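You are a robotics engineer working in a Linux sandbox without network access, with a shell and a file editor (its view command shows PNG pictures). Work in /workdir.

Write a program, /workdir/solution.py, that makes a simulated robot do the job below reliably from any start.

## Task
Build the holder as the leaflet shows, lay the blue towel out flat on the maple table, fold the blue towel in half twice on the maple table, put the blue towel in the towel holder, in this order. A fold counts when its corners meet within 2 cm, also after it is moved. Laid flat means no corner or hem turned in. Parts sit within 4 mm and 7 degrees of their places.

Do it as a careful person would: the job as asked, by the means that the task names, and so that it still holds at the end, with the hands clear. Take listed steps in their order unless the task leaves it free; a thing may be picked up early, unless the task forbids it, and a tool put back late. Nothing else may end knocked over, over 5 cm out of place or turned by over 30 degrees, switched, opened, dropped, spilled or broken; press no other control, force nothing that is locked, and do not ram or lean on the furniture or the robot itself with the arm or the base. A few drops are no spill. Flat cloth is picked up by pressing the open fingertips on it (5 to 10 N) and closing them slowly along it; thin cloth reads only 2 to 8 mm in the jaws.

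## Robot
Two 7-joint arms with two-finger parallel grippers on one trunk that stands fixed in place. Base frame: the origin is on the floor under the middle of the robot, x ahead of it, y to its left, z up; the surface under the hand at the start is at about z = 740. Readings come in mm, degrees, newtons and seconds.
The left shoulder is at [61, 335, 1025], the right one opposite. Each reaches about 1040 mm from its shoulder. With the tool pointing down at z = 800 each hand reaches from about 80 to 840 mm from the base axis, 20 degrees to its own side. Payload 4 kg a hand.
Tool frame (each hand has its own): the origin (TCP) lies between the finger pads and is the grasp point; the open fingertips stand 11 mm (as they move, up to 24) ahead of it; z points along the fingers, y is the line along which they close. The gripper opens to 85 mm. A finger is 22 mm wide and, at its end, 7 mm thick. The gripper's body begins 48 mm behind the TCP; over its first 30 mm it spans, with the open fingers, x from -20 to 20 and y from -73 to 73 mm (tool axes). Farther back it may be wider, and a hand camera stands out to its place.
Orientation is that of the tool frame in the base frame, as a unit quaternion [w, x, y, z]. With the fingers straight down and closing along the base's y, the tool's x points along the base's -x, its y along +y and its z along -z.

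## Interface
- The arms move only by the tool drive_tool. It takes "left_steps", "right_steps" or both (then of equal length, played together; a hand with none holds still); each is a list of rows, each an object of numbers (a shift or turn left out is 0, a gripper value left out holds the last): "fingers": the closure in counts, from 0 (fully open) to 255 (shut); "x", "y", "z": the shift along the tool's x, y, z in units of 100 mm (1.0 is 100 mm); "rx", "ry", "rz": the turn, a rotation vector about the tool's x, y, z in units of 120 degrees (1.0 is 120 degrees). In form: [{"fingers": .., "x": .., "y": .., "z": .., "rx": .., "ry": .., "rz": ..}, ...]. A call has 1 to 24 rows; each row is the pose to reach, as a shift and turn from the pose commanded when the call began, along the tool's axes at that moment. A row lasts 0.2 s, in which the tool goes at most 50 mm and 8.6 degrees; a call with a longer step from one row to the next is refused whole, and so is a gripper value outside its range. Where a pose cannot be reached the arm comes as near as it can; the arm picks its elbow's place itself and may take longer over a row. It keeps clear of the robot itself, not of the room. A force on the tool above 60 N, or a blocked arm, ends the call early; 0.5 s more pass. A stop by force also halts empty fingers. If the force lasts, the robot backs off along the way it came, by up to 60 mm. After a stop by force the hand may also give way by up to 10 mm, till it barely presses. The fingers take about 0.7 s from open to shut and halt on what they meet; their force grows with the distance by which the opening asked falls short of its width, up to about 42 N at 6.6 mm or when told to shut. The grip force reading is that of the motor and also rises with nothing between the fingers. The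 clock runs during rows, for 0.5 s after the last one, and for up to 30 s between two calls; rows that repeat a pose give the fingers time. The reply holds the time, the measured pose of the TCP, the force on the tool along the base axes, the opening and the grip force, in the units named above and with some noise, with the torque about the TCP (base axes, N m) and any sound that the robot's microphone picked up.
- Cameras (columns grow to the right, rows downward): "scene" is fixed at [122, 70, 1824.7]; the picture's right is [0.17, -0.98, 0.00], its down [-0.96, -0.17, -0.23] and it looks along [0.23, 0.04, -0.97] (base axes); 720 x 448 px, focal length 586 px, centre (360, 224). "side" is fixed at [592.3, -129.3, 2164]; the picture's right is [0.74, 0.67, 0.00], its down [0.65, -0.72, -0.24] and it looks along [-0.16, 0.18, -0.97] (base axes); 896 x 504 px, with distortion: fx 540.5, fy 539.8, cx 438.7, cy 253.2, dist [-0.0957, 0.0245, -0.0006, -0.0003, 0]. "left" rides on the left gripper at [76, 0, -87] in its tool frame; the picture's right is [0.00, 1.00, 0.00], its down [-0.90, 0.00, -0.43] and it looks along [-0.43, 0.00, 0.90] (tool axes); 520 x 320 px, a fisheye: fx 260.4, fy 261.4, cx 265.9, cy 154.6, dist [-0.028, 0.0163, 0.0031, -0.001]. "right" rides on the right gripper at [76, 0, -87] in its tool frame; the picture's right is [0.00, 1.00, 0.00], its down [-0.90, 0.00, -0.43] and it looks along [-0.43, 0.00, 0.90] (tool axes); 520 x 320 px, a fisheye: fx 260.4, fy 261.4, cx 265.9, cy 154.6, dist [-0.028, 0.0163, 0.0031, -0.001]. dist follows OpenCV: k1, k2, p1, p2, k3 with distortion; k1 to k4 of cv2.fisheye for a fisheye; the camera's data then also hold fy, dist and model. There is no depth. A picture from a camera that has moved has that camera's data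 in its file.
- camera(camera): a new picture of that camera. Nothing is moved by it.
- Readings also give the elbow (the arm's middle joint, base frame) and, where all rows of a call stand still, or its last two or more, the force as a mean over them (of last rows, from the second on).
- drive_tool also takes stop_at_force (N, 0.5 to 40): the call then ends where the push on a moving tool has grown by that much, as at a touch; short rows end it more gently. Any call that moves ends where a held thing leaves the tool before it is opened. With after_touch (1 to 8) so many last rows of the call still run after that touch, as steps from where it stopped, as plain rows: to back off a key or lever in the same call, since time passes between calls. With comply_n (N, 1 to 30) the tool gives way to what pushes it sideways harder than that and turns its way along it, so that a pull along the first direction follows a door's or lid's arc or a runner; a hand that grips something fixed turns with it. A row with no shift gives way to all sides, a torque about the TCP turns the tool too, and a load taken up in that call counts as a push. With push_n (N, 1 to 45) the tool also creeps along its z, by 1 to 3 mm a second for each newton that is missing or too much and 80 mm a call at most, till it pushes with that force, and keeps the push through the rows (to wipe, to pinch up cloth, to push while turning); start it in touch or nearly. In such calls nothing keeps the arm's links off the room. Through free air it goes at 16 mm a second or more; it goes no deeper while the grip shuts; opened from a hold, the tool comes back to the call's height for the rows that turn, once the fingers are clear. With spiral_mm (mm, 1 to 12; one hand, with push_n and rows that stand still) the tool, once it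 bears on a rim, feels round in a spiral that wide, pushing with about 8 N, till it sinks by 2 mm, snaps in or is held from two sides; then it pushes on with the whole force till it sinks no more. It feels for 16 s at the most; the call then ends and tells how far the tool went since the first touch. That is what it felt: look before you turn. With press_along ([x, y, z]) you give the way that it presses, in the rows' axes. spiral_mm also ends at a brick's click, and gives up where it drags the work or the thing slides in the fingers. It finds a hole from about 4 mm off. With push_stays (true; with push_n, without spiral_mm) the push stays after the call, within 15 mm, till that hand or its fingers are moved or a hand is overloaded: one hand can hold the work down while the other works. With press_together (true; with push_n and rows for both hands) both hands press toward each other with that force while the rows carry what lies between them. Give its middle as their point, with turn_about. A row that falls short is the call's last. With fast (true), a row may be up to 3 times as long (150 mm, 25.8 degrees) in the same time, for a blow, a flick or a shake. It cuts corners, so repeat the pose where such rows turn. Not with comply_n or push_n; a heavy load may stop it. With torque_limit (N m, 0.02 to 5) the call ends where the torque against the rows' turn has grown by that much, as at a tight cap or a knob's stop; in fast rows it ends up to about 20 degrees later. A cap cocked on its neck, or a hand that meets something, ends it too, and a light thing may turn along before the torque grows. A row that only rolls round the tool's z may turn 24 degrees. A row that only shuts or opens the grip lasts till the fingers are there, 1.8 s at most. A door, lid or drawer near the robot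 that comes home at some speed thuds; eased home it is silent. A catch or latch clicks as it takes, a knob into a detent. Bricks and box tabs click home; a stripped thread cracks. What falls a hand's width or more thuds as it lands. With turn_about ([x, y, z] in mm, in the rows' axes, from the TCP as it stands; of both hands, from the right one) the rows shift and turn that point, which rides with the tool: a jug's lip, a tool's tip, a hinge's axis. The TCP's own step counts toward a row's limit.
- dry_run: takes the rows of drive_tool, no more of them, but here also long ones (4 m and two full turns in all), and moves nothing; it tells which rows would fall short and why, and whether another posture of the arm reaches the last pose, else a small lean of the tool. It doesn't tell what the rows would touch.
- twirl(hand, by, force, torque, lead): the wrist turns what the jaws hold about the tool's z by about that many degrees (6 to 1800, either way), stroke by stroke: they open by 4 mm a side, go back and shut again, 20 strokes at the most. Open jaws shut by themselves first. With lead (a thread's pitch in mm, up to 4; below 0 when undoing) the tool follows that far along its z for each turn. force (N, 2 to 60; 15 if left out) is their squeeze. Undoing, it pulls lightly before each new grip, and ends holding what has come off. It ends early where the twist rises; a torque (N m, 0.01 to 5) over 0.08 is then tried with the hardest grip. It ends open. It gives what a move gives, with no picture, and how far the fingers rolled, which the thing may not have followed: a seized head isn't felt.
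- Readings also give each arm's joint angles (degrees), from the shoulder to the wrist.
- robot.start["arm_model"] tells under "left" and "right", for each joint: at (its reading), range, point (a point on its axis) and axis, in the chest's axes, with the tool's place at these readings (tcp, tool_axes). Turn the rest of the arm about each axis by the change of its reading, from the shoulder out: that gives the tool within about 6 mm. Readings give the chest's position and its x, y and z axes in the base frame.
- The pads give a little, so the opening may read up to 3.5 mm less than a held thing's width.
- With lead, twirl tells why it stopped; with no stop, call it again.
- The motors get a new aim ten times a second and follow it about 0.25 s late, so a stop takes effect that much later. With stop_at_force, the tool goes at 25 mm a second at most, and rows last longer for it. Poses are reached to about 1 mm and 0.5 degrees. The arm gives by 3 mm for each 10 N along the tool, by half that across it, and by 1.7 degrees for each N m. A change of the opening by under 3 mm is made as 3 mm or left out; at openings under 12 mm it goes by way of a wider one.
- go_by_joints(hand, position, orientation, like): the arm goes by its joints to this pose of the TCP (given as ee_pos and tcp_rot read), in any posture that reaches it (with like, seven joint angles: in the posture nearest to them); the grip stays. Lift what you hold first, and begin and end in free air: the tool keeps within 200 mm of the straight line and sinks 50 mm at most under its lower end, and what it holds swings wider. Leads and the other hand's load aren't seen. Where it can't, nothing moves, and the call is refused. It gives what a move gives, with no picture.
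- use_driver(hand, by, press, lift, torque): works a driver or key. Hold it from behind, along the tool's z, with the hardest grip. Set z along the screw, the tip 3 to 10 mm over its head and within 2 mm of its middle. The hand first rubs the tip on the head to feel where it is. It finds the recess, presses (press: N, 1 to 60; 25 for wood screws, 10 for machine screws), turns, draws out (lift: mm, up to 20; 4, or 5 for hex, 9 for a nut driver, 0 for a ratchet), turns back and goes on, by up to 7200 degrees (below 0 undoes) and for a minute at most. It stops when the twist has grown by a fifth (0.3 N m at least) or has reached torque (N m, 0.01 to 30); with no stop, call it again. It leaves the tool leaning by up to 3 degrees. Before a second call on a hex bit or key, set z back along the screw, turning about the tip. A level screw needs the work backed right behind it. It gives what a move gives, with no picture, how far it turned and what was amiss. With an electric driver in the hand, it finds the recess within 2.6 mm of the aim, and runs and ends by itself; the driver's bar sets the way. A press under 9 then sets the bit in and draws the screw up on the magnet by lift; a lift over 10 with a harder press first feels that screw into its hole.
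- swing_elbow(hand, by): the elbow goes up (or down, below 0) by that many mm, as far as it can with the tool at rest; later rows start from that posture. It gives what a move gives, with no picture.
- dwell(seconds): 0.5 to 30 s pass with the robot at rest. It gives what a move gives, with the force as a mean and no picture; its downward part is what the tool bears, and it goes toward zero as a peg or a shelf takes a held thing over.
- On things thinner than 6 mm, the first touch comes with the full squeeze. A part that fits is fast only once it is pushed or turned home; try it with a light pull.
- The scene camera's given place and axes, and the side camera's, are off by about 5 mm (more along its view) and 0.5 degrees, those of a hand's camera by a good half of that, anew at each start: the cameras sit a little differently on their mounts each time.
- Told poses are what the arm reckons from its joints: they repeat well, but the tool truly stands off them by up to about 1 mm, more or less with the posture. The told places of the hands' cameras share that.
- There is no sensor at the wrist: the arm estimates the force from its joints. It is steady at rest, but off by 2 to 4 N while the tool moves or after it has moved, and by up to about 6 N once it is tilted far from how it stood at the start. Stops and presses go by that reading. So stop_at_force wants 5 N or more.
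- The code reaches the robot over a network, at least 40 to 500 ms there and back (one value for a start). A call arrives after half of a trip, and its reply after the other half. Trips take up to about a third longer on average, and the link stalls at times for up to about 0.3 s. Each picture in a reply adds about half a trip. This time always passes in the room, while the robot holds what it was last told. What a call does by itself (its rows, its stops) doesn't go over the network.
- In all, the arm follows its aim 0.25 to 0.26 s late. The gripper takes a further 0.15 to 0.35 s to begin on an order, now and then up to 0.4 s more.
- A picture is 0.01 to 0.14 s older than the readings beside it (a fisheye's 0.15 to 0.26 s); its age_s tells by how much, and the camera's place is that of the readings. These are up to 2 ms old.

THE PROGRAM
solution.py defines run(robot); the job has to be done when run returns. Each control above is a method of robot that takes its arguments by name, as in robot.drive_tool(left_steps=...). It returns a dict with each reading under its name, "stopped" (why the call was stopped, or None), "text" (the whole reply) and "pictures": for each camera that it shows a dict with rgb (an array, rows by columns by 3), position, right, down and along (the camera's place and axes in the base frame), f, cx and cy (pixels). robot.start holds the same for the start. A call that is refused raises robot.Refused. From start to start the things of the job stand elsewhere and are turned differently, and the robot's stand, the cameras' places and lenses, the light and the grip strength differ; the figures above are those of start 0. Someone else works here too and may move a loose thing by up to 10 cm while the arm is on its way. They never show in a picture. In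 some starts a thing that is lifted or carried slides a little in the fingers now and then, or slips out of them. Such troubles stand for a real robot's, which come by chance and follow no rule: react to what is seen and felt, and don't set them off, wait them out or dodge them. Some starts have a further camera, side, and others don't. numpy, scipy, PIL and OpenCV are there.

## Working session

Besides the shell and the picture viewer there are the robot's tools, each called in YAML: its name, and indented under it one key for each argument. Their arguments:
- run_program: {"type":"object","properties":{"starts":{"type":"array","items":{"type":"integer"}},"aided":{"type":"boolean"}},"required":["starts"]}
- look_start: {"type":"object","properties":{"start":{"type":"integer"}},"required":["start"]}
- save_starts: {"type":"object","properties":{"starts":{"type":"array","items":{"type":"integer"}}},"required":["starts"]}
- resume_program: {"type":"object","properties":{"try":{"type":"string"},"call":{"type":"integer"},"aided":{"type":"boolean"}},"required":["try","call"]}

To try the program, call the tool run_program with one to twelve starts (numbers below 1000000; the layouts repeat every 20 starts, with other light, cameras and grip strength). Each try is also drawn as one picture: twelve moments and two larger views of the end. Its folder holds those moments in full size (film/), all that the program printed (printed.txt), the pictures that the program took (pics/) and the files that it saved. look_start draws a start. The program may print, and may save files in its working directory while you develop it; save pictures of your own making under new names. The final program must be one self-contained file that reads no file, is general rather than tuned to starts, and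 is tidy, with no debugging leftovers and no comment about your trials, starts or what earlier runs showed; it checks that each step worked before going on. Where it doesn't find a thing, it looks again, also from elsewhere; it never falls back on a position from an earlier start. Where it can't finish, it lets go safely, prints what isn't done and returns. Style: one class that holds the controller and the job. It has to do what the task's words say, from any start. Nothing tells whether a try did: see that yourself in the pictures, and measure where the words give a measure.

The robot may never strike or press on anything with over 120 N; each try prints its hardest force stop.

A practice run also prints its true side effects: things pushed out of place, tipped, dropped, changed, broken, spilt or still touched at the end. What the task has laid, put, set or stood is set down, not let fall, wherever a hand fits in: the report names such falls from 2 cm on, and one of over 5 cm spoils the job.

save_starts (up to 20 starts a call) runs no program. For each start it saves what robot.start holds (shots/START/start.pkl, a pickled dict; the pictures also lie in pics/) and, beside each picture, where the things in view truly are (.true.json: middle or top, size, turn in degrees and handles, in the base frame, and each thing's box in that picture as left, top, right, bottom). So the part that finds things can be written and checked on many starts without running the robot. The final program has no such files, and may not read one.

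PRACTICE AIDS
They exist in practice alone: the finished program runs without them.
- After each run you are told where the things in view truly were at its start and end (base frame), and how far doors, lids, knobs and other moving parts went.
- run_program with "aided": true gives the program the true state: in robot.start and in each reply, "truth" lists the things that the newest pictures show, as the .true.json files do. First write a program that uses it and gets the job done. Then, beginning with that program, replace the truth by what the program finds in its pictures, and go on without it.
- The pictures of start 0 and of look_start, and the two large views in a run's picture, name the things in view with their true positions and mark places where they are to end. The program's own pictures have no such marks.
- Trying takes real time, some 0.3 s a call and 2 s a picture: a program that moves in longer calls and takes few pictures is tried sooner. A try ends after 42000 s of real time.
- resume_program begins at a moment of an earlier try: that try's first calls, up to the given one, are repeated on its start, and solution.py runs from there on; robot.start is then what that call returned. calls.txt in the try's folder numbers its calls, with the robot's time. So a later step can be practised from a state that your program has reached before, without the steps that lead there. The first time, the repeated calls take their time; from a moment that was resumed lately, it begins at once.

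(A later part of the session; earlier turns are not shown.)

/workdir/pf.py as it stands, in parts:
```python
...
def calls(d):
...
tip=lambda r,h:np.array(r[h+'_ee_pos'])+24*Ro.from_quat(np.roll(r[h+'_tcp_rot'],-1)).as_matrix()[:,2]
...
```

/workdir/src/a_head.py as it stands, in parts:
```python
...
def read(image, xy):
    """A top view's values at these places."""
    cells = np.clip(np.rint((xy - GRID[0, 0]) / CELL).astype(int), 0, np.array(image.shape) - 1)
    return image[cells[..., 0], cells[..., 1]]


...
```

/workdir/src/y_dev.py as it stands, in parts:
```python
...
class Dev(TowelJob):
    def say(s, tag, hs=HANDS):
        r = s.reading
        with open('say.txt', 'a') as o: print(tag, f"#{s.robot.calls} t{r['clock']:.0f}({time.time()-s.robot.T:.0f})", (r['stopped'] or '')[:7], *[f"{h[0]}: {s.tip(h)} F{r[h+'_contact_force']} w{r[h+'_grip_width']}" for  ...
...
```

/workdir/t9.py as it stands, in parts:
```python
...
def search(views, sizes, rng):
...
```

```bash
cd /workdir; cat > pg.py <<'E'
from pf import *
for d in sorted(sum([glob.glob(f'runs/{int(r):03d}_*') for r in sys.argv[1:]],[])):
    L=open(d+'/say.txt').read().split('\n'); C=calls(d); seen=0
    B=[(i,l) for i,l in enumerate(L) if l.startswith('BEGIN')]
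    for j,(i,l) in enumerate(B):
        seen|=l[6] in '2'
        if seen and l[6] in 'OF':
            n=int(re.search(r'#(\d+)',l)[1]); e=int(re.search(r'#(\d+)',B[j+1][1])[1]) if j+1<len(B) else max(C)
            sb=[x for x in L[:i] if x.startswith('SEE')][-1]; sa=[x for x in L[i:] if x.startswith('SEE')]
            cs=lambda x:(re.search(r'open ([\d.]+)',x)[1]+' '+re.search(r'\[\[.*\]\]',x)[0]) if '[[' in x else ''
            o=[]
            for k in range(n+1,e):
                if k in C and 'push_n' in C[k]['head'] and k-1 in C and 'push_n' in C[k-1]['head'] and k+1 in C and "'push_n': 7" in C[k]['head']:
                    o+=[f"{h[0]}{tip(C[k+1],h)[:2].round().astype(int).tolist()} w{C[k+1][h+'_grip_width']}" for h in ('left','right') if C[k+1][h+'_grip_width']<12 and tip(C[k+1],h)[2]<775]
            print(d[-3:],l[6],cs(sb),*o,'->',sa and cs(sa[0])[:5])
E
python pg.py 90 | cut -c1-200
```

```text
444 O 0.28 [[334,198,4],[338,193,1],[333,184,1],[332,191,6]] -> 0.5 [
444 O 0.5 [[456,302,8],[508,311,1],[233,76,1],[249,16,5]] l[480, 290] w2.8 r[262, 36] w3.2 -> 0.38 
444 O 0.38 [[254,331,25],[261,330,1],[392,55,10],[273,-6,29]] l[297, 306] w4.8 r[339, 72] w2.5 -> 0.3 [
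444 O 0.3 [[244,320,26],[268,294,3],[306,-12,1],[345,145,24]] l[298, 330] w2.8 r[295, 42] w2.8 -> 0.5 [
444 O 0.5 [[468,285,33],[411,324,7],[540,-8,1],[328,60,1]] l[500, 315] w3.2 r[379, 85] w2.5 -> 0.52 
444 O 0.52 [[468,339,17],[492,356,1],[363,14,1],[520,16,5]] l[385, 38] w2.5 r[514, 43] w5.2 -> 0.36 
444 O 0.36 [[468,215,2],[476,269,11],[308,-30,29],[526,-24,1]] -> []
445 O 0.53 [[549,220,1],[276,218,2],[278,220,12],[549,223,3]] -> 0.48 
445 O 0.48 [[523,242,1],[284,227,1],[267,225,2],[523,245,3]] -> 0.48 
445 O 0.48 [[509,372,1],[405,294,1],[271,-28,1],[298,143,1]] l[487, 319] w2.0 r[306, 11] w2.3 -> 0.56 
445 O 0.56 [[511,350,1],[333,260,4],[534,-22,1],[293,62,4]] l[478, 315] w3.2 r[335, 106] w2.3 -> 0.8 [
445 O 0.8 [[282,349,5],[405,337,1],[536,10,1],[273,-34,2]] l[327, -14] w2.3 r[478, 18] w2.3 -> 0.98 
445 F 0.26 [[249,-182,20],[249,-172,27],[248,-166,21],[250,-168,20]] -> []
446 F 0.27 [[253,-162,23],[259,-164,20],[257,-173,20],[253,-166,24]] l[342, -227] w2.4 -> 0.51 
446 O 0.51 [[349,337,1],[521,259,1],[325,90,15],[226,82,1]] l[488, 216] w3.5 r[284, 60] w7.7 -> 0.39 
446 O 0.39 [[284,283,1],[284,369,2],[372,57,11],[229,39,1]] l[292, 315] w4.0 r[317, 62] w2.4 -> 0.37 
446 O 0.37 [[354,326,1],[271,338,1],[406,20,1],[376,68,1]] l[378, 27] w1.3 -> 0.37 
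446 O 0.37 [[502,376,7],[451,273,4],[303,19,16],[329,193,1]] l[457, 345] w2.4 r[297, 66] w3.5 -> 0.57 
446 O 0.57 [[280,380,1],[341,249,3],[315,-19,33],[458,53,15]] l[257, 320] w2.4 r[378, 42] w2.4 -> 0.63 
446 O 0.63 [[528,357,1],[518,226,2],[364,-50,1],[585,24,11]] -> []
447 O 0.27 [[333,175,4],[337,169,1],[335,163,1],[331,169,5]] -> 0.45 
447 O 0.45 [[332,330,4],[512,258,2],[269,56,1],[261,-5,24]] l[439, 260] w2.9 r[272, 19] w4.9 -> 0.56 
447 O 0.56 [[355,289,1],[332,384,1],[444,16,9],[282,-30,22]] l[339, 326] w2.3 r[422, 51] w3.2 -> 0.94 
447 O 0.95 [[260,349,3],[531,352,1],[517,-20,18],[286,-45,1]] l[315, 329] w2.3 r[474, 338] w2.3 -> 0.98 
448 F 0.27 [[293,-150,21],[304,-175,21],[288,-164,20],[290,-155,26]] l[341, -259] w6.8 -> 0.2 [
448 O 0.2 [[279,63,1],[311,45,2],[260,45,1],[226,43,1]] l[347, 23] w3.6 r[259, -54] w0.0 -> 0.21 
448 O 0.21 [[299,93,1],[334,79,1],[281,71,1],[230,37,1]] l[373, 51] w3.6 r[275, -29] w0.0 -> 0.22 
448 O 0.22 [[317,108,1],[356,96,1],[299,82,1],[256,64,1]] -> []
449 O 0.51 [[548,226,1],[276,219,8],[276,223,11],[547,227,2]] -> 0.49 
449 O 0.49 [[538,232,1],[303,218,2],[278,230,2],[517,232,3]] -> 0.27 
449 O 0.27 [[358,202,1],[251,11,13],[235,-4,9],[375,194,8]] l[373, 151] w2.7 r[271, 18] w6.8 -> 0.34 
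449 O 0.34 [[398,141,1],[497,-22,5],[523,-20,4],[322,23,17]] l[388, 113] w3.7 r[317, 17] w0.0 -> 0.3 [
449 O 0.3 [[409,155,3],[500,7,4],[525,13,2],[340,62,18]] l[315, 124] w2.4 -> 0.36 
449 O 0.36 [[443,92,20],[382,240,19],[298,209,1],[252,27,2]] l[370, 186] w3.1 r[272, 2] w6.8 -> 0.56 
449 O 0.56 [[360,138,4],[519,351,1],[308,120,1],[499,-53,6]] l[492, 298] w2.4 r[349, 133] w2.4 -> 0.41 
449 O 0.41 [[476,-11,3],[266,-25,2],[546,-30,1],[494,139,2]] -> []
450 F 0.26 [[287,-134,21],[289,-136,20],[285,-147,20],[287,-137,24]] l[352, -228] w7.1 -> 0.2 [
450 O 0.2 [[276,74,1],[290,72,1],[259,42,1],[234,58,1]] l[342, 69] w4.1 r[277, -32] w6.8 -> 0.24 
450 O 0.24 [[473,209,18],[487,222,6],[566,313,11],[446,226,18]] r[462, 245] w2.4 l[347, 300] w3.1 -> 0.44 
450 O 0.44 [[321,13,1],[381,222,6],[487,145,3],[463,-42,1]] -> []
451 O 0.26 [[339,166,5],[355,147,6],[336,152,1],[336,158,7]] -> 0.44 
451 O 0.44 [[449,277,1],[487,186,10],[283,83,12],[249,-18,5]] l[478, 227] w4.4 r[262, 3] w3.2 -> 0.39 
451 O 0.39 [[223,307,1],[317,302,18],[370,-41,7],[270,-28,28]] l[269, 281] w4.0 r[330, -10] w2.8 -> 0.34 
451 O 0.34 [[237,322,21],[323,330,6],[290,3,2],[385,35,5]] l[380, 56] w3.6 -> 0.45 
451 O 0.45 [[372,182,1],[486,242,14],[288,-28,1],[261,-45,9]] l[445, 245] w2.8 r[290, -7] w4.0 -> 0.68 
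451 O 0.68 [[343,270,1],[574,270,16],[486,-67,1],[479,-65,1]] -> []
452 F 0.26 [[251,-162,22],[259,-166,20],[255,-176,20],[251,-165,25]] l[328, -244] w2.3 -> 0.4 [
452 O 0.4 [[431,235,9],[536,177,5],[346,19,1],[228,56,1]] l[482, 165] w4.4 r[296, 0] w6.1 -> 0.53 
452 O 0.53 [[336,244,1],[521,318,1],[470,-43,1],[456,-13,2]] l[384, 222] w2.3 r[508, 11] w4.8 -> 0.44 
452 O 0.44 [[507,302,1],[347,209,5],[463,-15,7],[476,18,2]] -> []
453 O 0.52 [[551,322,1],[277,320,3],[280,323,11],[552,324,3]] -> 0.52 
454 O 0.51 [[567,214,1],[294,225,1],[304,232,11],[570,210,2]] -> 0.47 
454 O 0.47 [[487,282,13],[395,287,11],[270,-63,3],[449,143,5]] l[443, 252] w2.4 r[299, -8] w4.0 -> 0.33 
454 O 0.33 [[505,327,1],[417,291,13],[548,-36,1],[455,171,1]] l[381, 272] w8.0 -> 0.37 
454 O 0.37 [[509,338,1],[399,304,15],[545,-36,1],[455,171,1]] l[367, 279] w3.6 -> 0.38 
454 O 0.38 [[499,359,1],[384,319,14],[540,-18,1],[454,179,1]] l[351, 289] w4.4 -> []
455 O 0.28 [[317,103,1],[352,122,10],[335,92,1],[325,99,4]] -> 0.59 
455 O 0.59 [[347,289,1],[573,207,13],[222,73,1],[245,-73,1]] l[341, 231] w2.4 r[282, -60] w8.0 -> 0.97 
455 O 0.26 [[330,108,1],[336,116,17],[336,121,4],[335,120,3]] -> []
```

```bash
cd /workdir; cat > ph.py <<'E'
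from pf import *
R=[]
for d in sorted(sum([glob.glob(f'runs/{int(r):03d}_*') for r in sys.argv[1:]],[])):
    try: L=open(d+'/say.txt').read().split('\n')
    except: continue
    C=calls(d)
    B=[(i,l) for i,l in enumerate(L) if l.startswith('BEGIN')]
    if len(B)<3 or B[1][1][6]!='O': continue
    i,l=B[1]; n=int(re.search(r'#(\d+)',l)[1])
    cs=lambda x:np.array(eval(re.search(r'\[\[.*\]\]',x)[0]),float)
    try: c=cs([x for x in L[:i] if x.startswith('SEE')][-1]); sa=[x for x in L[i:] if x.startswith('SEE')][0]; e=cs(sa)
    except: continue
    ks=[k for k in range(n+1,n+12) if k in C and 'push_n' in C[k]['head']]
    o=[]
    for h,a,b in (('right',1,2),('left',2,1)):
        p=tip(C[ks[0]],h); ax=Ro.from_quat(np.roll(C[ks[0]][h+'_tcp_rot'],-1)).as_matrix()[:2,1]; u=(c[b]-c[a])[:2]; u/=np.linalg.norm(u); ax=ax*np.sign(ax@u); v=np.array([ax[1],-ax[0]]); v*=np.sign(v[0])
        o.append(f"{h[0]} al{(p-c[a])[:2]@ax:.0f} in{(p-c[a])[:2]@v:.0f} ang{np.degrees(np.arctan2(ax[0],abs(ax[1]))):.0f} z{c[a,2]:.0f} w{C[ks[1]+1][h+'_grip_width']} -> z{e[a,2]:.0f} L{np.linalg.norm(e[a]-e[3-2*(a==1)-1 if 0 else (0 if a==1 else 3)]):.0f}")
    sc=re.findall(r'\] ([\d.]+) a',L[i+1])
    print(d[5:8],d[-3:],*o,sc,re.search(r'gaps \[.*?\]',sa)[0],B[2][1][6],sep=' | ')
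E
python ph.py 88 89 90 | cut -c1-200
```

```text
Traceback (most recent call last):
  File "/workdir/ph.py", line 19, in <module>
    print(d[5:8],d[-3:],*o,sc,re.search(r'gaps \[.*?\]',sa)[0],B[2][1][6],sep=' | ')
                              ~~~~~~~~~~~~~~~~~~~~~~~~~~~~~^^^
TypeError: 'NoneType' object is not subscriptable
```

```bash
cd /workdir; sed -i "s/re.search(r'gaps \\\\\[.\*?\\\\\]',sa)\[0\]/sa[8:40]/" ph.py; python ph.py 85 86 87 88 89 90 | cut -c1-200
```

```text
087 | 372 | r al220 in76 ang66 z1 w2.8 -> z1 L234 | l al-238 in33 ang0 z1 w85.2 -> z5 L264 | ['0.99', '1.00'] | stray 19 sides [275. 360. 298. 3 | O
087 | 373 | r al33 in165 ang6 z17 w2.7 -> z1 L269 | l al7 in167 ang-0 z1 w2.4 -> z1 L270 | ['0.99', '1.00'] | stray 9 sides [272. 389. 273. 39 | 1
087 | 374 | r al22 in250 ang6 z1 w2.8 -> z3 L270 | l al30 in208 ang0 z1 w2.5 -> z11 L261 | ['1.00', '1.00'] | stray 9 sides [270. 389. 275. 39 | 1
087 | 375 | r al37 in189 ang10 z1 w4.5 -> z1 L146 | l al29 in196 ang0 z8 w2.8 -> z7 L276 | ['1.00', '0.40'] | stray 16 sides [209. 384. 289. 3 | O
087 | 376 | r al13 in257 ang0 z1 w2.4 -> z1 L266 | l al34 in232 ang0 z7 w2.4 -> z9 L267 | ['0.93', '1.00'] | stray 6 sides [268. 389. 273. 39 | 1
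087 | 377 | r al38 in190 ang9 z1 w3.7 -> z1 L152 | l al32 in174 ang6 z1 w3.0 -> z1 L275 | ['0.98', '0.40'] | stray 12 sides [205. 371. 285. 3 | O
087 | 378 | r al27 in169 ang6 z2 w2.4 -> z1 L270 | l al9 in216 ang-0 z5 w2.9 -> z7 L267 | ['1.00', '1.00'] | stray 7 sides [272. 393. 277. 39 | 1
087 | 379 | r al44 in150 ang6 z7 w2.3 -> z1 L271 | l al11 in187 ang-0 z1 w2.7 -> z9 L266 | ['1.00', '1.00'] | stray 9 sides [272. 386. 276. 39 | 1
087 | 380 | r al-0 in203 ang12 z1 w3.3 -> z1 L273 | l al6 in259 ang-6 z5 w3.0 -> z9 L267 | ['1.00', '1.00'] | stray 5 sides [272. 392. 274. 39 | 1
087 | 381 | r al55 in177 ang12 z3 w2.7 -> z1 L271 | l al38 in241 ang-0 z4 w2.7 -> z3 L269 | ['1.00', '1.00'] | stray 6 sides [272. 394. 276. 39 | 1
087 | 382 | r al34 in160 ang6 z1 w2.4 -> z1 L271 | l al19 in220 ang0 z4 w3.2 -> z11 L268 | ['1.00', '1.00'] | stray 10 sides [270. 391. 276. 3 | 1
088 | 392 | r al42 in148 ang6 z18 w2.7 -> z1 L268 | l al15 in208 ang-0 z1 w2.4 -> z5 L266 | ['0.93', '1.00'] | stray 8 sides [273. 387. 276. 39 | 1
088 | 393 | r al13 in157 ang6 z1 w2.9 -> z1 L268 | l al24 in230 ang0 z5 w2.4 -> z6 L271 | ['1.00', '1.00'] | stray 6 sides [271. 393. 277. 38 | 1
088 | 394 | r al53 in257 ang6 z1 w2.8 -> z1 L271 | l al40 in242 ang0 z11 w2.8 -> z7 L268 | ['0.90', '1.00'] | stray 6 sides [273. 390. 276. 39 | 1
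088 | 395 | r al29 in157 ang6 z1 w2.9 -> z1 L267 | l al43 in200 ang6 z1 w2.9 -> z13 L264 | ['1.00', '1.00'] | stray 7 sides [271. 389. 275. 39 | 1
088 | 396 | r al25 in260 ang-0 z1 w2.3 -> z1 L271 | l al62 in220 ang6 z1 w2.3 -> z5 L273 | ['1.00', '1.00'] | stray 5 sides [272. 393. 277. 39 | 1
088 | 397 | r al28 in160 ang6 z1 w2.7 -> z1 L269 | l al42 in236 ang-0 z1 w3.1 -> z6 L261 | ['1.00', '1.00'] | stray 8 sides [272. 386. 272. 39 | 1
088 | 398 | r al11 in176 ang0 z1 w2.9 -> z11 L263 | l al20 in193 ang0 z1 w2.9 -> z13 L268 | ['0.84', '1.00'] | stray 11 sides [271. 391. 275. 3 | 1
088 | 399 | r al40 in256 ang6 z1 w2.8 -> z1 L269 | l al44 in229 ang-0 z1 w2.8 -> z8 L266 | ['1.00', '1.00'] | stray 6 sides [271. 393. 276. 39 | 1
088 | 400 | r al35 in141 ang6 z10 w2.9 -> z1 L267 | l al54 in200 ang6 z1 w2.5 -> z6 L272 | ['1.00', '1.00'] | stray 6 sides [269. 391. 278. 39 | 1
088 | 401 | r al39 in160 ang12 z1 w2.7 -> z1 L271 | l al7 in189 ang0 z1 w2.3 -> z8 L269 | ['1.00', '1.00'] | stray 5 sides [271. 392. 275. 39 | 1
088 | 402 | r al4 in228 ang6 z1 w2.3 -> z1 L274 | l al51 in194 ang6 z1 w2.0 -> z12 L264 | ['1.00', '1.00'] | stray 7 sides [274. 390. 266. 39 | 1
088 | 403 | r al20 in195 ang6 z1 w2.3 -> z21 L261 | l al51 in235 ang6 z3 w3.3 -> z6 L269 | ['1.00', '1.00'] | stray 15 sides [269. 388. 276. 3 | O
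089 | 413 | r al39 in173 ang6 z3 w2.4 -> z1 L271 | l al17 in239 ang-0 z1 w2.7 -> z5 L267 | ['0.81', '1.00'] | stray 5 gaps [4. 0. 3. 5.] sides | 1
089 | 414 | r al3 in182 ang12 z2 w2.8 -> z1 L271 | l al37 in245 ang-0 z1 w2.8 -> z4 L275 | ['0.95', '1.00'] | stray 7 gaps [4. 0. 2. 5.] sides | 1
089 | 415 | r al43 in147 ang6 z1 w2.9 -> z1 L269 | l al9 in174 ang-0 z1 w2.9 -> z1 L268 | ['1.00', '1.00'] | stray 9 gaps [3. 0. 3. 9.] sides | 1
089 | 416 | r al11 in199 ang-0 z1 w3.3 -> z1 L155 | l al17 in226 ang-0 z2 w2.9 -> z6 L277 | ['1.00', '0.63'] | stray 11 gaps [ 5. 11.  2.  4.]  | O
089 | 417 | r al34 in256 ang-0 z1 w2.8 -> z1 L271 | l al41 in208 ang0 z1 w2.8 -> z9 L266 | ['0.94', '1.00'] | stray 6 gaps [6. 1. 1. 5.] sides | 1
089 | 418 | r al34 in258 ang6 z1 w2.8 -> z1 L272 | l al9 in249 ang-0 z2 w2.8 -> z7 L271 | ['0.97', '1.00'] | stray 6 gaps [5. 3. 1. 6.] sides | 1
089 | 419 | r al23 in181 ang-0 z1 w4.3 -> z2 L133 | l al40 in243 ang-0 z9 w2.9 -> z10 L274 | ['0.97', '0.68'] | stray 24 gaps [12. 24. 14.  4.]  | O
089 | 420 | r al9 in249 ang0 z1 w2.8 -> z14 L260 | l al11 in180 ang-6 z1 w2.8 -> z1 L269 | ['1.00', '1.00'] | stray 10 gaps [10.  0.  3. 10.]  | S
089 | 421 | r al38 in176 ang6 z5 w2.3 -> z1 L271 | l al4 in163 ang-6 z1 w2.3 -> z1 L254 | ['1.00', '1.00'] | stray 10 gaps [ 6.  1. 10.  8.]  | S
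089 | 422 | r al53 in198 ang6 z1 w3.2 -> z1 L272 | l al18 in162 ang0 z1 w2.9 -> z3 L269 | ['1.00', '1.00'] | stray 7 gaps [4. 4. 3. 7.] sides | 1
089 | 423 | r al47 in260 ang6 z1 w2.9 -> z1 L271 | l al16 in172 ang0 z1 w2.9 -> z3 L269 | ['1.00', '1.00'] | stray 8 gaps [5. 1. 3. 8.] sides | 1
090 | 444 | r al21 in245 ang12 z1 w2.8 -> z1 L274 | l al34 in223 ang0 z9 w2.8 -> z10 L265 | ['1.00', '1.00'] | stray 7 gaps [5. 2. 2. 7.] sides | 1
090 | 445 | r al45 in156 ang12 z1 w2.3 -> z1 L272 | l al12 in207 ang-0 z6 w2.3 -> z12 L266 | ['1.00', '1.00'] | stray 7 gaps [5. 2. 2. 7.] sides | 1
090 | 446 | r al49 in149 ang12 z9 w2.9 -> z1 L270 | l al29 in219 ang0 z1 w2.9 -> z4 L270 | ['0.96', '1.00'] | stray 7 gaps [7. 3. 3. 3.] sides | 1
090 | 447 | r al32 in162 ang6 z2 w2.9 -> z1 L270 | l al44 in191 ang6 z1 w2.9 -> z10 L267 | ['1.00', '1.00'] | stray 6 gaps [6. 3. 0. 6.] sides | 1
090 | 448 | r al23 in158 ang6 z1 w2.3 -> z1 L268 | l al6 in211 ang-6 z3 w2.3 -> z6 L268 | ['0.84', '1.00'] | stray 7 gaps [7. 4. 5. 4.] sides | 1
090 | 449 | r al19 in221 ang6 z1 w2.4 -> z1 L270 | l al33 in190 ang-0 z1 w3.1 -> z3 L270 | ['1.00', '1.00'] | stray 8 gaps [7. 3. 4. 8.] sides | 1
090 | 450 | r al-239 in-14 ang-90 z1 w2.4 -> z1 L267 | l al36 in370 ang90 z9 w2.7 -> z6 L276 | ['0.96', '1.00'] | stray 12 gaps [8. 2. 1. 3.] side | O
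090 | 451 | r al20 in192 ang7 z1 w2.8 -> z17 L253 | l al47 in190 ang6 z1 w2.8 -> z11 L266 | ['1.00', '1.00'] | stray 17 gaps [17.  4.  3.  5.]  | S
090 | 452 | r al31 in157 ang6 z1 w2.7 -> z1 L270 | l al52 in222 ang6 z2 w2.7 -> z7 L274 | ['1.00', '0.99'] | stray 5 gaps [4. 2. 1. 5.] sides | 1
090 | 453 | r al28 in161 ang6 z1 w2.8 -> z1 L271 | l al28 in186 ang-0 z1 w2.4 -> z12 L266 | ['1.00', '1.00'] | stray 8 gaps [5. 0. 1. 8.] sides | 1
090 | 454 | r al25 in179 ang6 z1 w2.4 -> z11 L261 | l al32 in235 ang-0 z2 w2.8 -> z9 L266 | ['1.00', '1.00'] | stray 13 gaps [13.  1.  1.  6.]  | S
090 | 455 | r al22 in173 ang6 z1 w2.4 -> z11 L263 | l al18 in188 ang0 z1 w2.4 -> z3 L268 | ['1.00', '1.00'] | stray 13 gaps [13.  3.  3.  8.]  | S
```

```bash
cd /workdir; for d in 087_start372 087_start375 087_start377 088_start403 088_start398 089_start416 089_start419 089_start420 089_start412 089_start413 090_start450; do echo == $d; grep -E "SEE|BEGIN|^[0-9.]+ m" runs/$d/say.txt | sed -E 's/ #[0-9]+ t.*//; s/ mid \[[^]]*\]//; s/ L [0-9]+ [0-9]+ S [0-9]+ [0-9]+ D [0-9]+ [0-9]+//; s/SEE p[0-9]+ //' | sed -n '4,15p' | tr '\n' '~' | sed 's/~BEGIN/ B/g' | tr '~' '\n' | cut -c1-200; done
```

```text
== 087_start372
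BEGIN O
stray 19 sides [275. 360. 298. 393.] | open 0.92 top 764 [[517,-70,6],[283,-78,1],[272,314,5],[536,311,1]] B O
stray 24 sides [293. 387. 288. 394.] | open 0.97 top 750 [[535,-82,2],[267,-76,1],[270,315,4],[534,314,1]] B O
stray 22 sides [284. 382. 301. 392.] | open 0.96 top 753 [[534,-92,1],[272,-77,1],[275,314,3],[550,299,1]] B O
stray 20 sides [284. 386. 302. 392.] | open 0.97 top 751 [[536,-90,1],[278,-81,1],[273,309,3],[550,299,1]] B O
stray 21 sides [289. 343. 305. 410.] | open 0.96 top 762 [[516,-65,14],[248,-67,1],[291,324,4],[528,244,1]] B O
stray 25 sides [277. 374. 301. 403.] | open 0.99 top 756 [[538,-66,9],[268,-70,1],[268,320,5],[521,278,1]]
== 087_start375
BEGIN O
stray 16 sides [209. 384. 289. 393.] | open 0.89 top 765 [[489,-76,3],[345,-99,1],[259,264,7],[531,308,1]] B O
stray 13 sides [215. 388. 278. 372.] | open 0.86 top 766 [[416,-76,1],[253,-73,1],[276,285,3],[546,284,1]] B O
stray 9 sides [216. 385. 282. 395.] | open 0.89 top 757 [[488,-86,1],[326,-135,1],[269,252,1],[538,283,1]] B O
stray 17 sides [221. 377. 263. 351.] | open 0.81 top 769 [[457,-78,11],[258,-68,1],[263,270,1],[531,287,1]] B O
stray 13 sides [209. 368. 281. 398.] | open 0.86 top 773 [[508,-79,1],[340,-137,1],[265,250,1],[537,278,1]] B O
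stray 15 sides [277. 387. 266. 333.] | open 0.9 top 759 [[477,-98,15],[218,-43,1],[266,275,3],[533,278,2]]
== 087_start377
BEGIN O
stray 12 sides [205. 371. 285. 388.] | open 0.86 top 773 [[489,49,11],[341,16,1],[259,395,1],[532,430,1]] B O
stray 15 sides [272. 367. 275. 402.] | open 0.98 top 769 [[524,43,5],[270,42,1],[269,436,1],[543,429,1]] B O
stray 10 sides [263. 368. 282. 401.] | open 0.97 top 768 [[514,52,1],[271,38,1],[255,433,1],[533,431,1]] B O
stray 16 sides [276. 381. 272. 395.] | open 0.98 top 759 [[534,40,1],[271,41,1],[271,431,1],[522,414,1]] B O
stray 15 sides [273. 388. 279. 390.] | open 1.0 top 748 [[534,36,1],[265,44,1],[272,437,1],[532,408,1]] B 1
stray 4 sides [277. 197. 279. 197.] | open 0.51 top 749 [[547,291,2],[276,292,1],[271,292,3],[530,275,3]]
== 088_start403
BEGIN O
stray 15 sides [269. 388. 276. 391.] | open 0.98 top 761 [[528,-30,1],[268,-11,21],[265,368,6],[534,360,1]] B O
stray 18 sides [271. 389. 275. 390.] | open 0.99 top 756 [[528,-31,1],[279,-9,16],[260,365,4],[529,361,1]] B O
stray 16 sides [274. 384. 274. 388.] | open 0.99 top 757 [[562,-28,1],[305,-24,17],[260,345,4],[529,360,1]] B O
stray 17 sides [272. 389. 273. 393.] | open 0.99 top 757 [[527,-35,1],[272,-10,17],[263,369,4],[532,358,1]] B O
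stray 17 sides [274. 382. 274. 388.] | open 0.99 top 758 [[568,-24,1],[309,-25,18],[261,347,3],[528,364,1]] B O
== 088_start398
BEGIN O
stray 11 sides [271. 391. 275. 394.] | open 0.99 top 753 [[528,-57,1],[266,-42,11],[269,339,13],[537,333,1]] B 1
stray 7 sides [275. 197. 280. 195.] | open 0.5 top 754 [[548,200,1],[276,195,1],[278,195,14],[550,200,3]] B 2
stray 59 sides [166. 206. 209. 208.] | open 0.33 top 769 [[312,117,1],[252,107,1],[314,191,5],[344,208,1]] B O
stray 55 sides [166. 207. 209. 206.] | open 0.33 top 770 [[313,118,1],[252,110,1],[310,189,6],[342,209,1]] B O
stray 65 sides [163. 204. 215. 206.] | open 0.33 top 771 [[319,124,1],[258,118,1],[324,200,6],[369,220,1]] B O
== 089_start416
BEGIN O
stray 11 gaps [ 5. 11.  2.  4.] sides [216. 384. 279. 357.] | open 0.85 top 761 [[487,1,1],[332,2,1],[265,321,6],[540,356,1]] B O
stray 7 gaps [2. 2. 5. 1.] sides [223. 383. 271. 380.] | open 0.88 top 760 [[441,-17,1],[255,-14,1],[268,366,3],[535,353,1]] B O
stray 10 gaps [ 5.  6.  6. 10.] sides [173. 380. 287. 393.] | open 0.82 top 773 [[440,-20,1],[314,-45,1],[261,345,3],[535,351,2]] B O
stray 4 gaps [1. 4. 3. 1.] sides [269. 389. 269. 389.] | open 0.97 top 749 [[530,-28,1],[262,-17,1],[266,369,3],[534,368,1]] B 1
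stray 4 gaps [2. 1. 0. 4.] sides [277. 195. 276. 195.] | open 0.53 top 749 [[546,240,2],[270,238,1],[272,238,5],[546,242,4]] B 2
stray 11 gaps [11.  4.  6.  2.] sides [278. 191. 271. 194.] | open 0.5 top 770 [[548,248,4],[275,238,3],[306,247,6],[532,259,2]]
== 089_start419
BEGIN O
stray 24 gaps [12. 24. 14.  4.] sides [219. 389. 292. 370.] | open 0.89 top 761 [[485,56,1],[355,30,2],[260,353,10],[530,401,1]] B O
stray 27 gaps [27.  8.  4.  2.] sides [264. 352. 274. 379.] | open 0.9 top 762 [[501,60,1],[289,42,3],[265,368,5],[541,359,1]] B O
stray 20 gaps [20.  9.  4.  5.] sides [262. 346. 280. 349.] | open 0.86 top 769 [[512,74,1],[301,62,1],[260,370,4],[532,372,1]] B O
stray 26 gaps [26. 19.  3.  6.] sides [271. 381. 276. 387.] | open 0.96 top 760 [[509,23,1],[301,39,2],[263,390,2],[533,386,1]] B S
stray 27 gaps [27. 18.  3.  5.] sides [268. 384. 277. 389.] | open 0.97 top 761 [[509,23,1],[299,37,3],[263,390,2],[533,386,1]] B S
stray 25 gaps [25.  7.  3.  7.] sides [270. 390. 276. 387.] | open 0.98 top 750 [[529,-2,1],[299,37,3],[263,390,2],[533,386,1]]
== 089_start420
BEGIN O
stray 10 gaps [10.  0.  3. 10.] sides [269. 372. 277. 397.] | open 0.97 top 757 [[526,-22,1],[267,-38,14],[269,348,1],[538,339,1]] B S
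stray 9 gaps [8. 0. 2. 9.] sides [270. 372. 277. 397.] | open 0.97 top 757 [[526,-22,1],[264,-38,10],[269,348,1],[538,339,1]] B S
stray 9 gaps [8. 1. 2. 9.] sides [269. 371. 279. 400.] | open 0.98 top 757 [[527,-20,1],[263,-38,10],[265,352,1],[539,339,1]] B O
stray 5 gaps [1. 2. 3. 5.] sides [271. 393. 272. 393.] | open 0.98 top 749 [[535,-31,1],[264,-26,3],[265,364,1],[537,361,2]] B 1
stray 4 gaps [2. 2. 4. 2.] sides [279. 198. 276. 196.] | open 0.51 top 748 [[546,237,4],[269,235,1],[270,234,3],[546,237,6]] B 2
stray 4 gaps [2. 2. 4. 4.] sides [274. 196. 278. 195.] | open 0.5 top 750 [[551,237,7],[275,234,1],[278,234,3],[543,240,7]]
== 089_start412
BEGIN S
stray 19 gaps [14.  6.  7.  7.] sides [247. 395. 263. 373.] | open 0.91 top 759 [[510,-51,1],[248,7,1],[267,343,6],[521,344,1]] B O
stray 6 gaps [6. 1. 2. 5.] sides [272. 391. 277. 394.] | open 1.0 top 748 [[530,-41,1],[259,-33,1],[265,356,5],[537,351,1]] B 1
stray 4 gaps [1. 1. 2. 4.] sides [279. 198. 279. 195.] | open 0.52 top 748 [[549,209,1],[273,206,2],[274,209,6],[550,211,3]] B 2
stray 5 gaps [3. 0. 5. 4.] sides [196. 139. 199. 141.] | open 0.26 top 758 [[335,164,2],[339,160,1],[333,142,1],[331,161,3]] B 4
stray 13 gaps [0. 2. 2. 2.] sides [201. 143. 199. 142.] | open 0.26 top 777 [[252,-166,21],[255,-172,20],[252,-183,20],[253,-166,23]] B 5
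stray 3 gaps [2. 1. 2. 0.] sides [208. 119. 205. 117.] | open 0.26 top 777 [[252,-166,21],[255,-172,20],[252,-183,20],[253,-166,23]]
== 089_start413
BEGIN O
stray 5 gaps [4. 0. 3. 5.] sides [273. 389. 275. 393.] | open 0.99 top 749 [[527,58,1],[256,72,1],[268,463,5],[535,450,1]] B 1
stray 2 gaps [1. 2. 2. 2.] sides [279. 195. 276. 196.] | open 0.53 top 749 [[547,322,1],[272,317,3],[273,320,6],[546,323,2]] B 2
stray 5 gaps [2. 3. 1. 5.] sides [278. 195. 273. 196.] | open 0.51 top 750 [[547,326,1],[275,314,3],[280,319,5],[544,325,3]] B O
stray 13 gaps [ 8. 13.  3.  4.] sides [276. 380. 274. 393.] | open 0.98 top 760 [[498,85,1],[230,78,1],[269,463,1],[537,442,1]] B S
stray 5 gaps [5. 3. 3. 4.] sides [275. 390. 274. 388.] | open 0.99 top 748 [[501,51,1],[230,78,1],[269,463,1],[537,442,1]] B 1
stray 6 gaps [4. 2. 6. 3.] sides [280. 194. 279. 197.] | open 0.51 top 755 [[555,315,1],[280,318,2],[274,319,4],[546,323,1]]
== 090_start450
stray 7 gaps [5. 2. 5. 3.] sides [273. 376. 256. 381.] | open 0.93 top 757 [[540,-49,1],[268,-46,1],[262,339,9],[516,338,1]] B O
270.0 m3.97 s0.96 [268. -42.] 0.96 a0 i90 [540. -44.] 1.00 a180 i90
stray 12 gaps [8. 2. 1. 3.] sides [260. 367. 271. 387.] | open 0.96 top 760 [[533,-45,1],[266,-50,1],[264,341,6],[539,322,1]] B O
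390.0 m3.78 s0.96 [536. 320.] 0.97 a-90 i180 [532. -38.] 0.98 a102 i-168
stray 4 gaps [4. 0. 1. 4.] sides [270. 386. 271. 392.] | open 0.99 top 749 [[527,-65,1],[255,-56,1],[263,340,6],[534,328,1]] B 1
stray 3 gaps [1. 3. 0. 3.] sides [278. 194. 277. 193.] | open 0.5 top 752 [[544,200,1],[270,197,2],[270,200,7],[546,202,2]] B 2
stray 3 gaps [3. 3. 3. 3.] sides [197. 135. 196. 139.] | open 0.26 top 759 [[337,155,2],[340,151,1],[336,140,1],[337,153,5]] B 3
```

```bash
cd /workdir; cat > pi.py <<'E'
from pf import *
R=[]
for d in sorted(glob.glob('runs/07[5-9]_*')+glob.glob('runs/0[89]*_*')):
    try: L=open(d+'/say.txt').read().split('\n'); C=calls(d)
    except: continue
    S=[(i,l) for i,l in enumerate(L) if l.startswith('SEE') and '[[' in l]
    for (i,a),(j,b) in zip(S,S[1:]):
        op=float(re.search(r'open ([\d.]+)',a)[1])
        if op<0.88 or not any(x.startswith('gap') for x in L[i:j]): continue
        cs=lambda x:np.array(eval(re.search(r'\[\[.*\]\]',x)[0]),float)
        c,e=cs(a),cs(b); n=int(re.search(r'#(\d+)',a)[1])
        ks=[k for k in range(n+1,n+14) if k in C and 'push_n' in C[k]['head']]
        if not ks: continue
        P=np.array([tip(C[ks[0]],h)[:2] for h in ('left','right')]); m=P.mean(0)-c[:,:2].mean(0)
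        hem=('far' if m[0]>0 else 'near') if abs(m[0])>abs(m[1]) else ('left' if m[1]>0 else 'right')
        held=[int(np.linalg.norm(c[:,:2]-p,axis=1).argmin()) for p in P]
        st=lambda x:re.search(r'stray \d+( gaps \[.*?\])?',x)[0]
        R.append(f"{hem} {d[5:8]} {d[-3:]} held{held} {op} z{c[:,2].astype(int)} -> z{e[:,2].astype(int)} {re.search(r'open ([0-9.]+)',b)[1]} {st(b)} D{np.linalg.norm(e[0]-e[2])-np.linalg.norm(e[1]-e[3]):.0f}")
print('\n'.join(sorted(R)))
E
python pi.py
```

```text
far 076 245 held[3, 0] 0.91 z[1 1 1 1] -> z[1 1 8 1] 0.99 stray 8 D6
far 076 248 held[3, 0] 0.9 z[1 1 1 1] -> z[1 1 1 1] 0.98 stray 7 D8
far 076 250 held[3, 0] 0.91 z[1 1 3 1] -> z[1 1 5 1] 0.99 stray 6 D12
far 077 262 held[3, 0] 0.98 z[ 1 11 11  1] -> z[ 1 11  8  1] 0.99 stray 13 D18
far 077 262 held[3, 0] 0.99 z[ 1 11  8  1] -> z[ 1 11  7  1] 0.99 stray 12 D18
far 077 265 held[3, 0] 0.94 z[1 1 8 1] -> z[1 1 9 1] 0.99 stray 5 D11
far 077 270 held[3, 0] 0.88 z[1 1 9 1] -> z[ 1 11  7  1] 1.0 stray 13 D21
far 077 270 held[3, 0] 1.0 z[ 1 11  1  1] -> z[ 1 11  2  1] 1.0 stray 13 D16
far 077 270 held[3, 0] 1.0 z[ 1 11  7  1] -> z[ 1 11  1  1] 1.0 stray 15 D15
far 077 271 held[3, 0] 0.88 z[1 1 4 1] -> z[ 1  1 10  1] 0.99 stray 7 D5
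far 078 285 held[3, 0] 0.94 z[1 1 4 1] -> z[1 1 5 1] 1.0 stray 6 D8
far 078 288 held[3, 0] 0.88 z[2 1 6 1] -> z[1 1 8 1] 0.93 stray 10 D-40
far 078 288 held[3, 0] 0.95 z[1 1 7 1] -> z[1 1 7 1] 0.95 stray 18 D-78
far 078 291 held[3, 0] 0.88 z[1 1 1 1] -> z[1 1 6 1] 1.0 stray 7 D3
far 078 291 held[3, 0] 0.94 z[ 1 12 12  1] -> z[1 1 2 1] 0.99 stray 8 D1
far 080 300 held[3, 0] 0.94 z[ 1 20 15  2] -> z[ 1 21  9  1] 0.98 stray 17 D22
far 080 300 held[3, 0] 0.98 z[ 1 21  8  1] -> z[ 1 21  8  1] 0.99 stray 16 D23
far 080 300 held[3, 0] 0.98 z[ 1 21  9  1] -> z[ 1 21  8  1] 0.98 stray 17 D25
far 080 304 held[3, 0] 0.93 z[1 1 1 1] -> z[1 1 4 1] 1.0 stray 4 D11
far 080 307 held[3, 0] 0.94 z[ 1  1 11  1] -> z[ 1  1 12  1] 0.99 stray 7 D12
far 084 342 held[3, 0] 0.9 z[1 1 1 1] -> z[1 1 5 1] 0.99 stray 5 D11
far 084 345 held[3, 0] 0.9 z[1 1 9 1] -> z[1 1 6 1] 0.99 stray 6 D8
far 084 348 held[3, 0] 0.98 z[ 1 15 11  1] -> z[ 1 14  2  1] 0.96 stray 13 D51
far 084 350 held[3, 0] 1.0 z[ 1 11  9  1] -> z[ 1 11  9  1] 1.0 stray 12 D16
far 087 375 held[3, 0] 0.9 z[15  1  3  2] -> z[10  1  2  1] 0.98 stray 6 D7
far 087 377 held[3, 0] 0.98 z[5 1 1 1] -> z[1 1 1 1] 0.97 stray 10 D-12
far 087 381 held[3, 0] 0.88 z[1 3 4 1] -> z[2 1 3 1] 1.0 stray 6 D5
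far 087 381 held[3, 0] 0.94 z[9 1 1 1] -> z[1 1 1 1] 1.0 stray 8 D2
far 087 382 held[3, 0] 0.96 z[1 1 6 4] -> z[1 1 1 1] 0.98 stray 6 D9
far 088 394 held[3, 0] 0.95 z[ 1  1 11  1] -> z[1 1 7 1] 0.98 stray 6 D13
far 088 396 held[3, 0] 0.92 z[1 1 1 1] -> z[1 1 5 1] 0.99 stray 5 D12
far 088 399 held[3, 0] 0.9 z[1 1 1 1] -> z[1 1 8 1] 0.99 stray 6 D7
far 088 403 held[3, 0] 0.98 z[ 1 21  6  1] -> z[ 1 16  4  1] 0.99 stray 18 D31
far 088 403 held[3, 0] 0.99 z[ 1 17  4  1] -> z[ 1 17  4  1] 0.99 stray 17 D32
far 089 412 held[3, 0] 0.91 z[1 1 6 1] -> z[1 1 5 1] 1.0 stray 6 gaps [6. 1. 2. 5.] D3
far 089 418 held[3, 0] 0.91 z[1 1 2 1] -> z[1 1 7 1] 1.0 stray 6 gaps [5. 3. 1. 6.] D2
far 089 419 held[3, 0] 0.88 z[2 1 9 1] -> z[ 1  2 10  1] 0.89 stray 24 gaps [12. 24. 14.  4.] D-37
far 089 419 held[3, 0] 0.9 z[1 3 5 1] -> z[1 1 4 1] 0.86 stray 20 gaps [20.  9.  4.  5.] D2
far 089 423 held[3, 0] 0.89 z[1 1 1 1] -> z[1 1 3 1] 0.99 stray 8 gaps [5. 1. 3. 8.] D5
far 090 450 held[3, 0] 0.96 z[1 1 6 1] -> z[1 1 6 1] 0.99 stray 4 gaps [4. 0. 1. 4.] D9
left 087 375 held[2, 3] 0.89 z[1 1 1 1] -> z[11  1  1  1] 0.81 stray 17 D-49
left 087 375 held[2, 3] 0.89 z[3 1 7 1] -> z[1 1 3 1] 0.86 stray 13 D-75
left 088 403 held[2, 3] 0.99 z[ 1 16  4  1] -> z[ 1 17  4  1] 0.99 stray 16 D35
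left 088 403 held[2, 3] 0.99 z[ 1 17  4  1] -> z[ 1 18  3  1] 0.99 stray 17 D35
left 089 419 held[2, 0] 0.98 z[1 3 2 1] -> z[1 4 3 1] 0.97 stray 24 gaps [24.  3.  0.  5.] D55
left 090 447 held[0, 1] 0.95 z[ 3  1 18  1] -> z[ 1  1 12  1] 0.98 stray 6 gaps [6. 2. 2. 6.] D-5
near 078 282 held[2, 1] 0.97 z[1 1 6 1] -> z[1 1 4 1] 1.0 stray 17 D37
near 078 288 held[2, 1] 0.95 z[1 1 7 1] -> z[6 1 3 1] 0.96 stray 7 D1
near 081 323 held[0, 3] 0.98 z[1 1 2 1] -> z[1 1 4 1] 1.0 stray 18 D35
near 081 323 held[0, 3] 1.0 z[1 1 4 1] -> z[1 1 8 1] 0.99 stray 21 D28
near 087 372 held[2, 1] 0.89 z[7 1 1 9] -> z[9 1 1 1] 0.95 stray 27 D-0
near 087 372 held[2, 1] 0.92 z[6 1 5 1] -> z[2 1 4 1] 0.97 stray 24 D5
near 087 372 held[2, 1] 0.95 z[2 1 5 7] -> z[4 1 4 1] 0.99 stray 23 D47
near 087 372 held[2, 1] 0.95 z[3 1 1 1] -> z[5 1 1 1] 0.93 stray 12 D40
near 087 372 held[2, 1] 0.96 z[14  1  4  1] -> z[9 1 5 1] 0.99 stray 25 D41
near 087 377 held[2, 1] 0.97 z[1 1 1 1] -> z[1 1 1 1] 0.98 stray 16 D22
near 089 419 held[2, 1] 0.89 z[ 1  2 10  1] -> z[1 3 5 1] 0.9 stray 27 gaps [27.  8.  4.  2.] D-17
near 089 420 held[2, 1] 0.98 z[ 1 10  1  1] -> z[1 3 1 2] 0.98 stray 5 gaps [1. 2. 3. 5.] D5
right 078 282 held[1, 0] 0.94 z[1 1 6 1] -> z[1 1 6 1] 0.97 stray 20 D38
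right 081 323 held[3, 2] 0.99 z[1 1 7 1] -> z[1 1 3 1] 0.99 stray 19 D30
right 087 372 held[1, 0] 0.95 z[9 1 1 1] -> z[3 1 1 1] 0.95 stray 16 D13
right 087 372 held[1, 0] 0.97 z[1 1 3 1] -> z[14  1  4  1] 0.96 stray 21 D31
right 087 372 held[1, 0] 0.99 z[4 1 4 1] -> z[7 1 1 9] 0.89 stray 27 D16
right 087 372 held[1, 0] 0.99 z[9 1 5 1] -> z[2 1 5 7] 0.95 stray 20 D53
right 087 377 held[1, 0] 0.98 z[1 1 1 1] -> z[1 1 1 1] 1.0 stray 15 D28
right 090 450 held[1, 0] 0.93 z[1 1 9 1] -> z[1 1 6 1] 0.96 stray 12 gaps [8. 2. 1. 3.] D9
```

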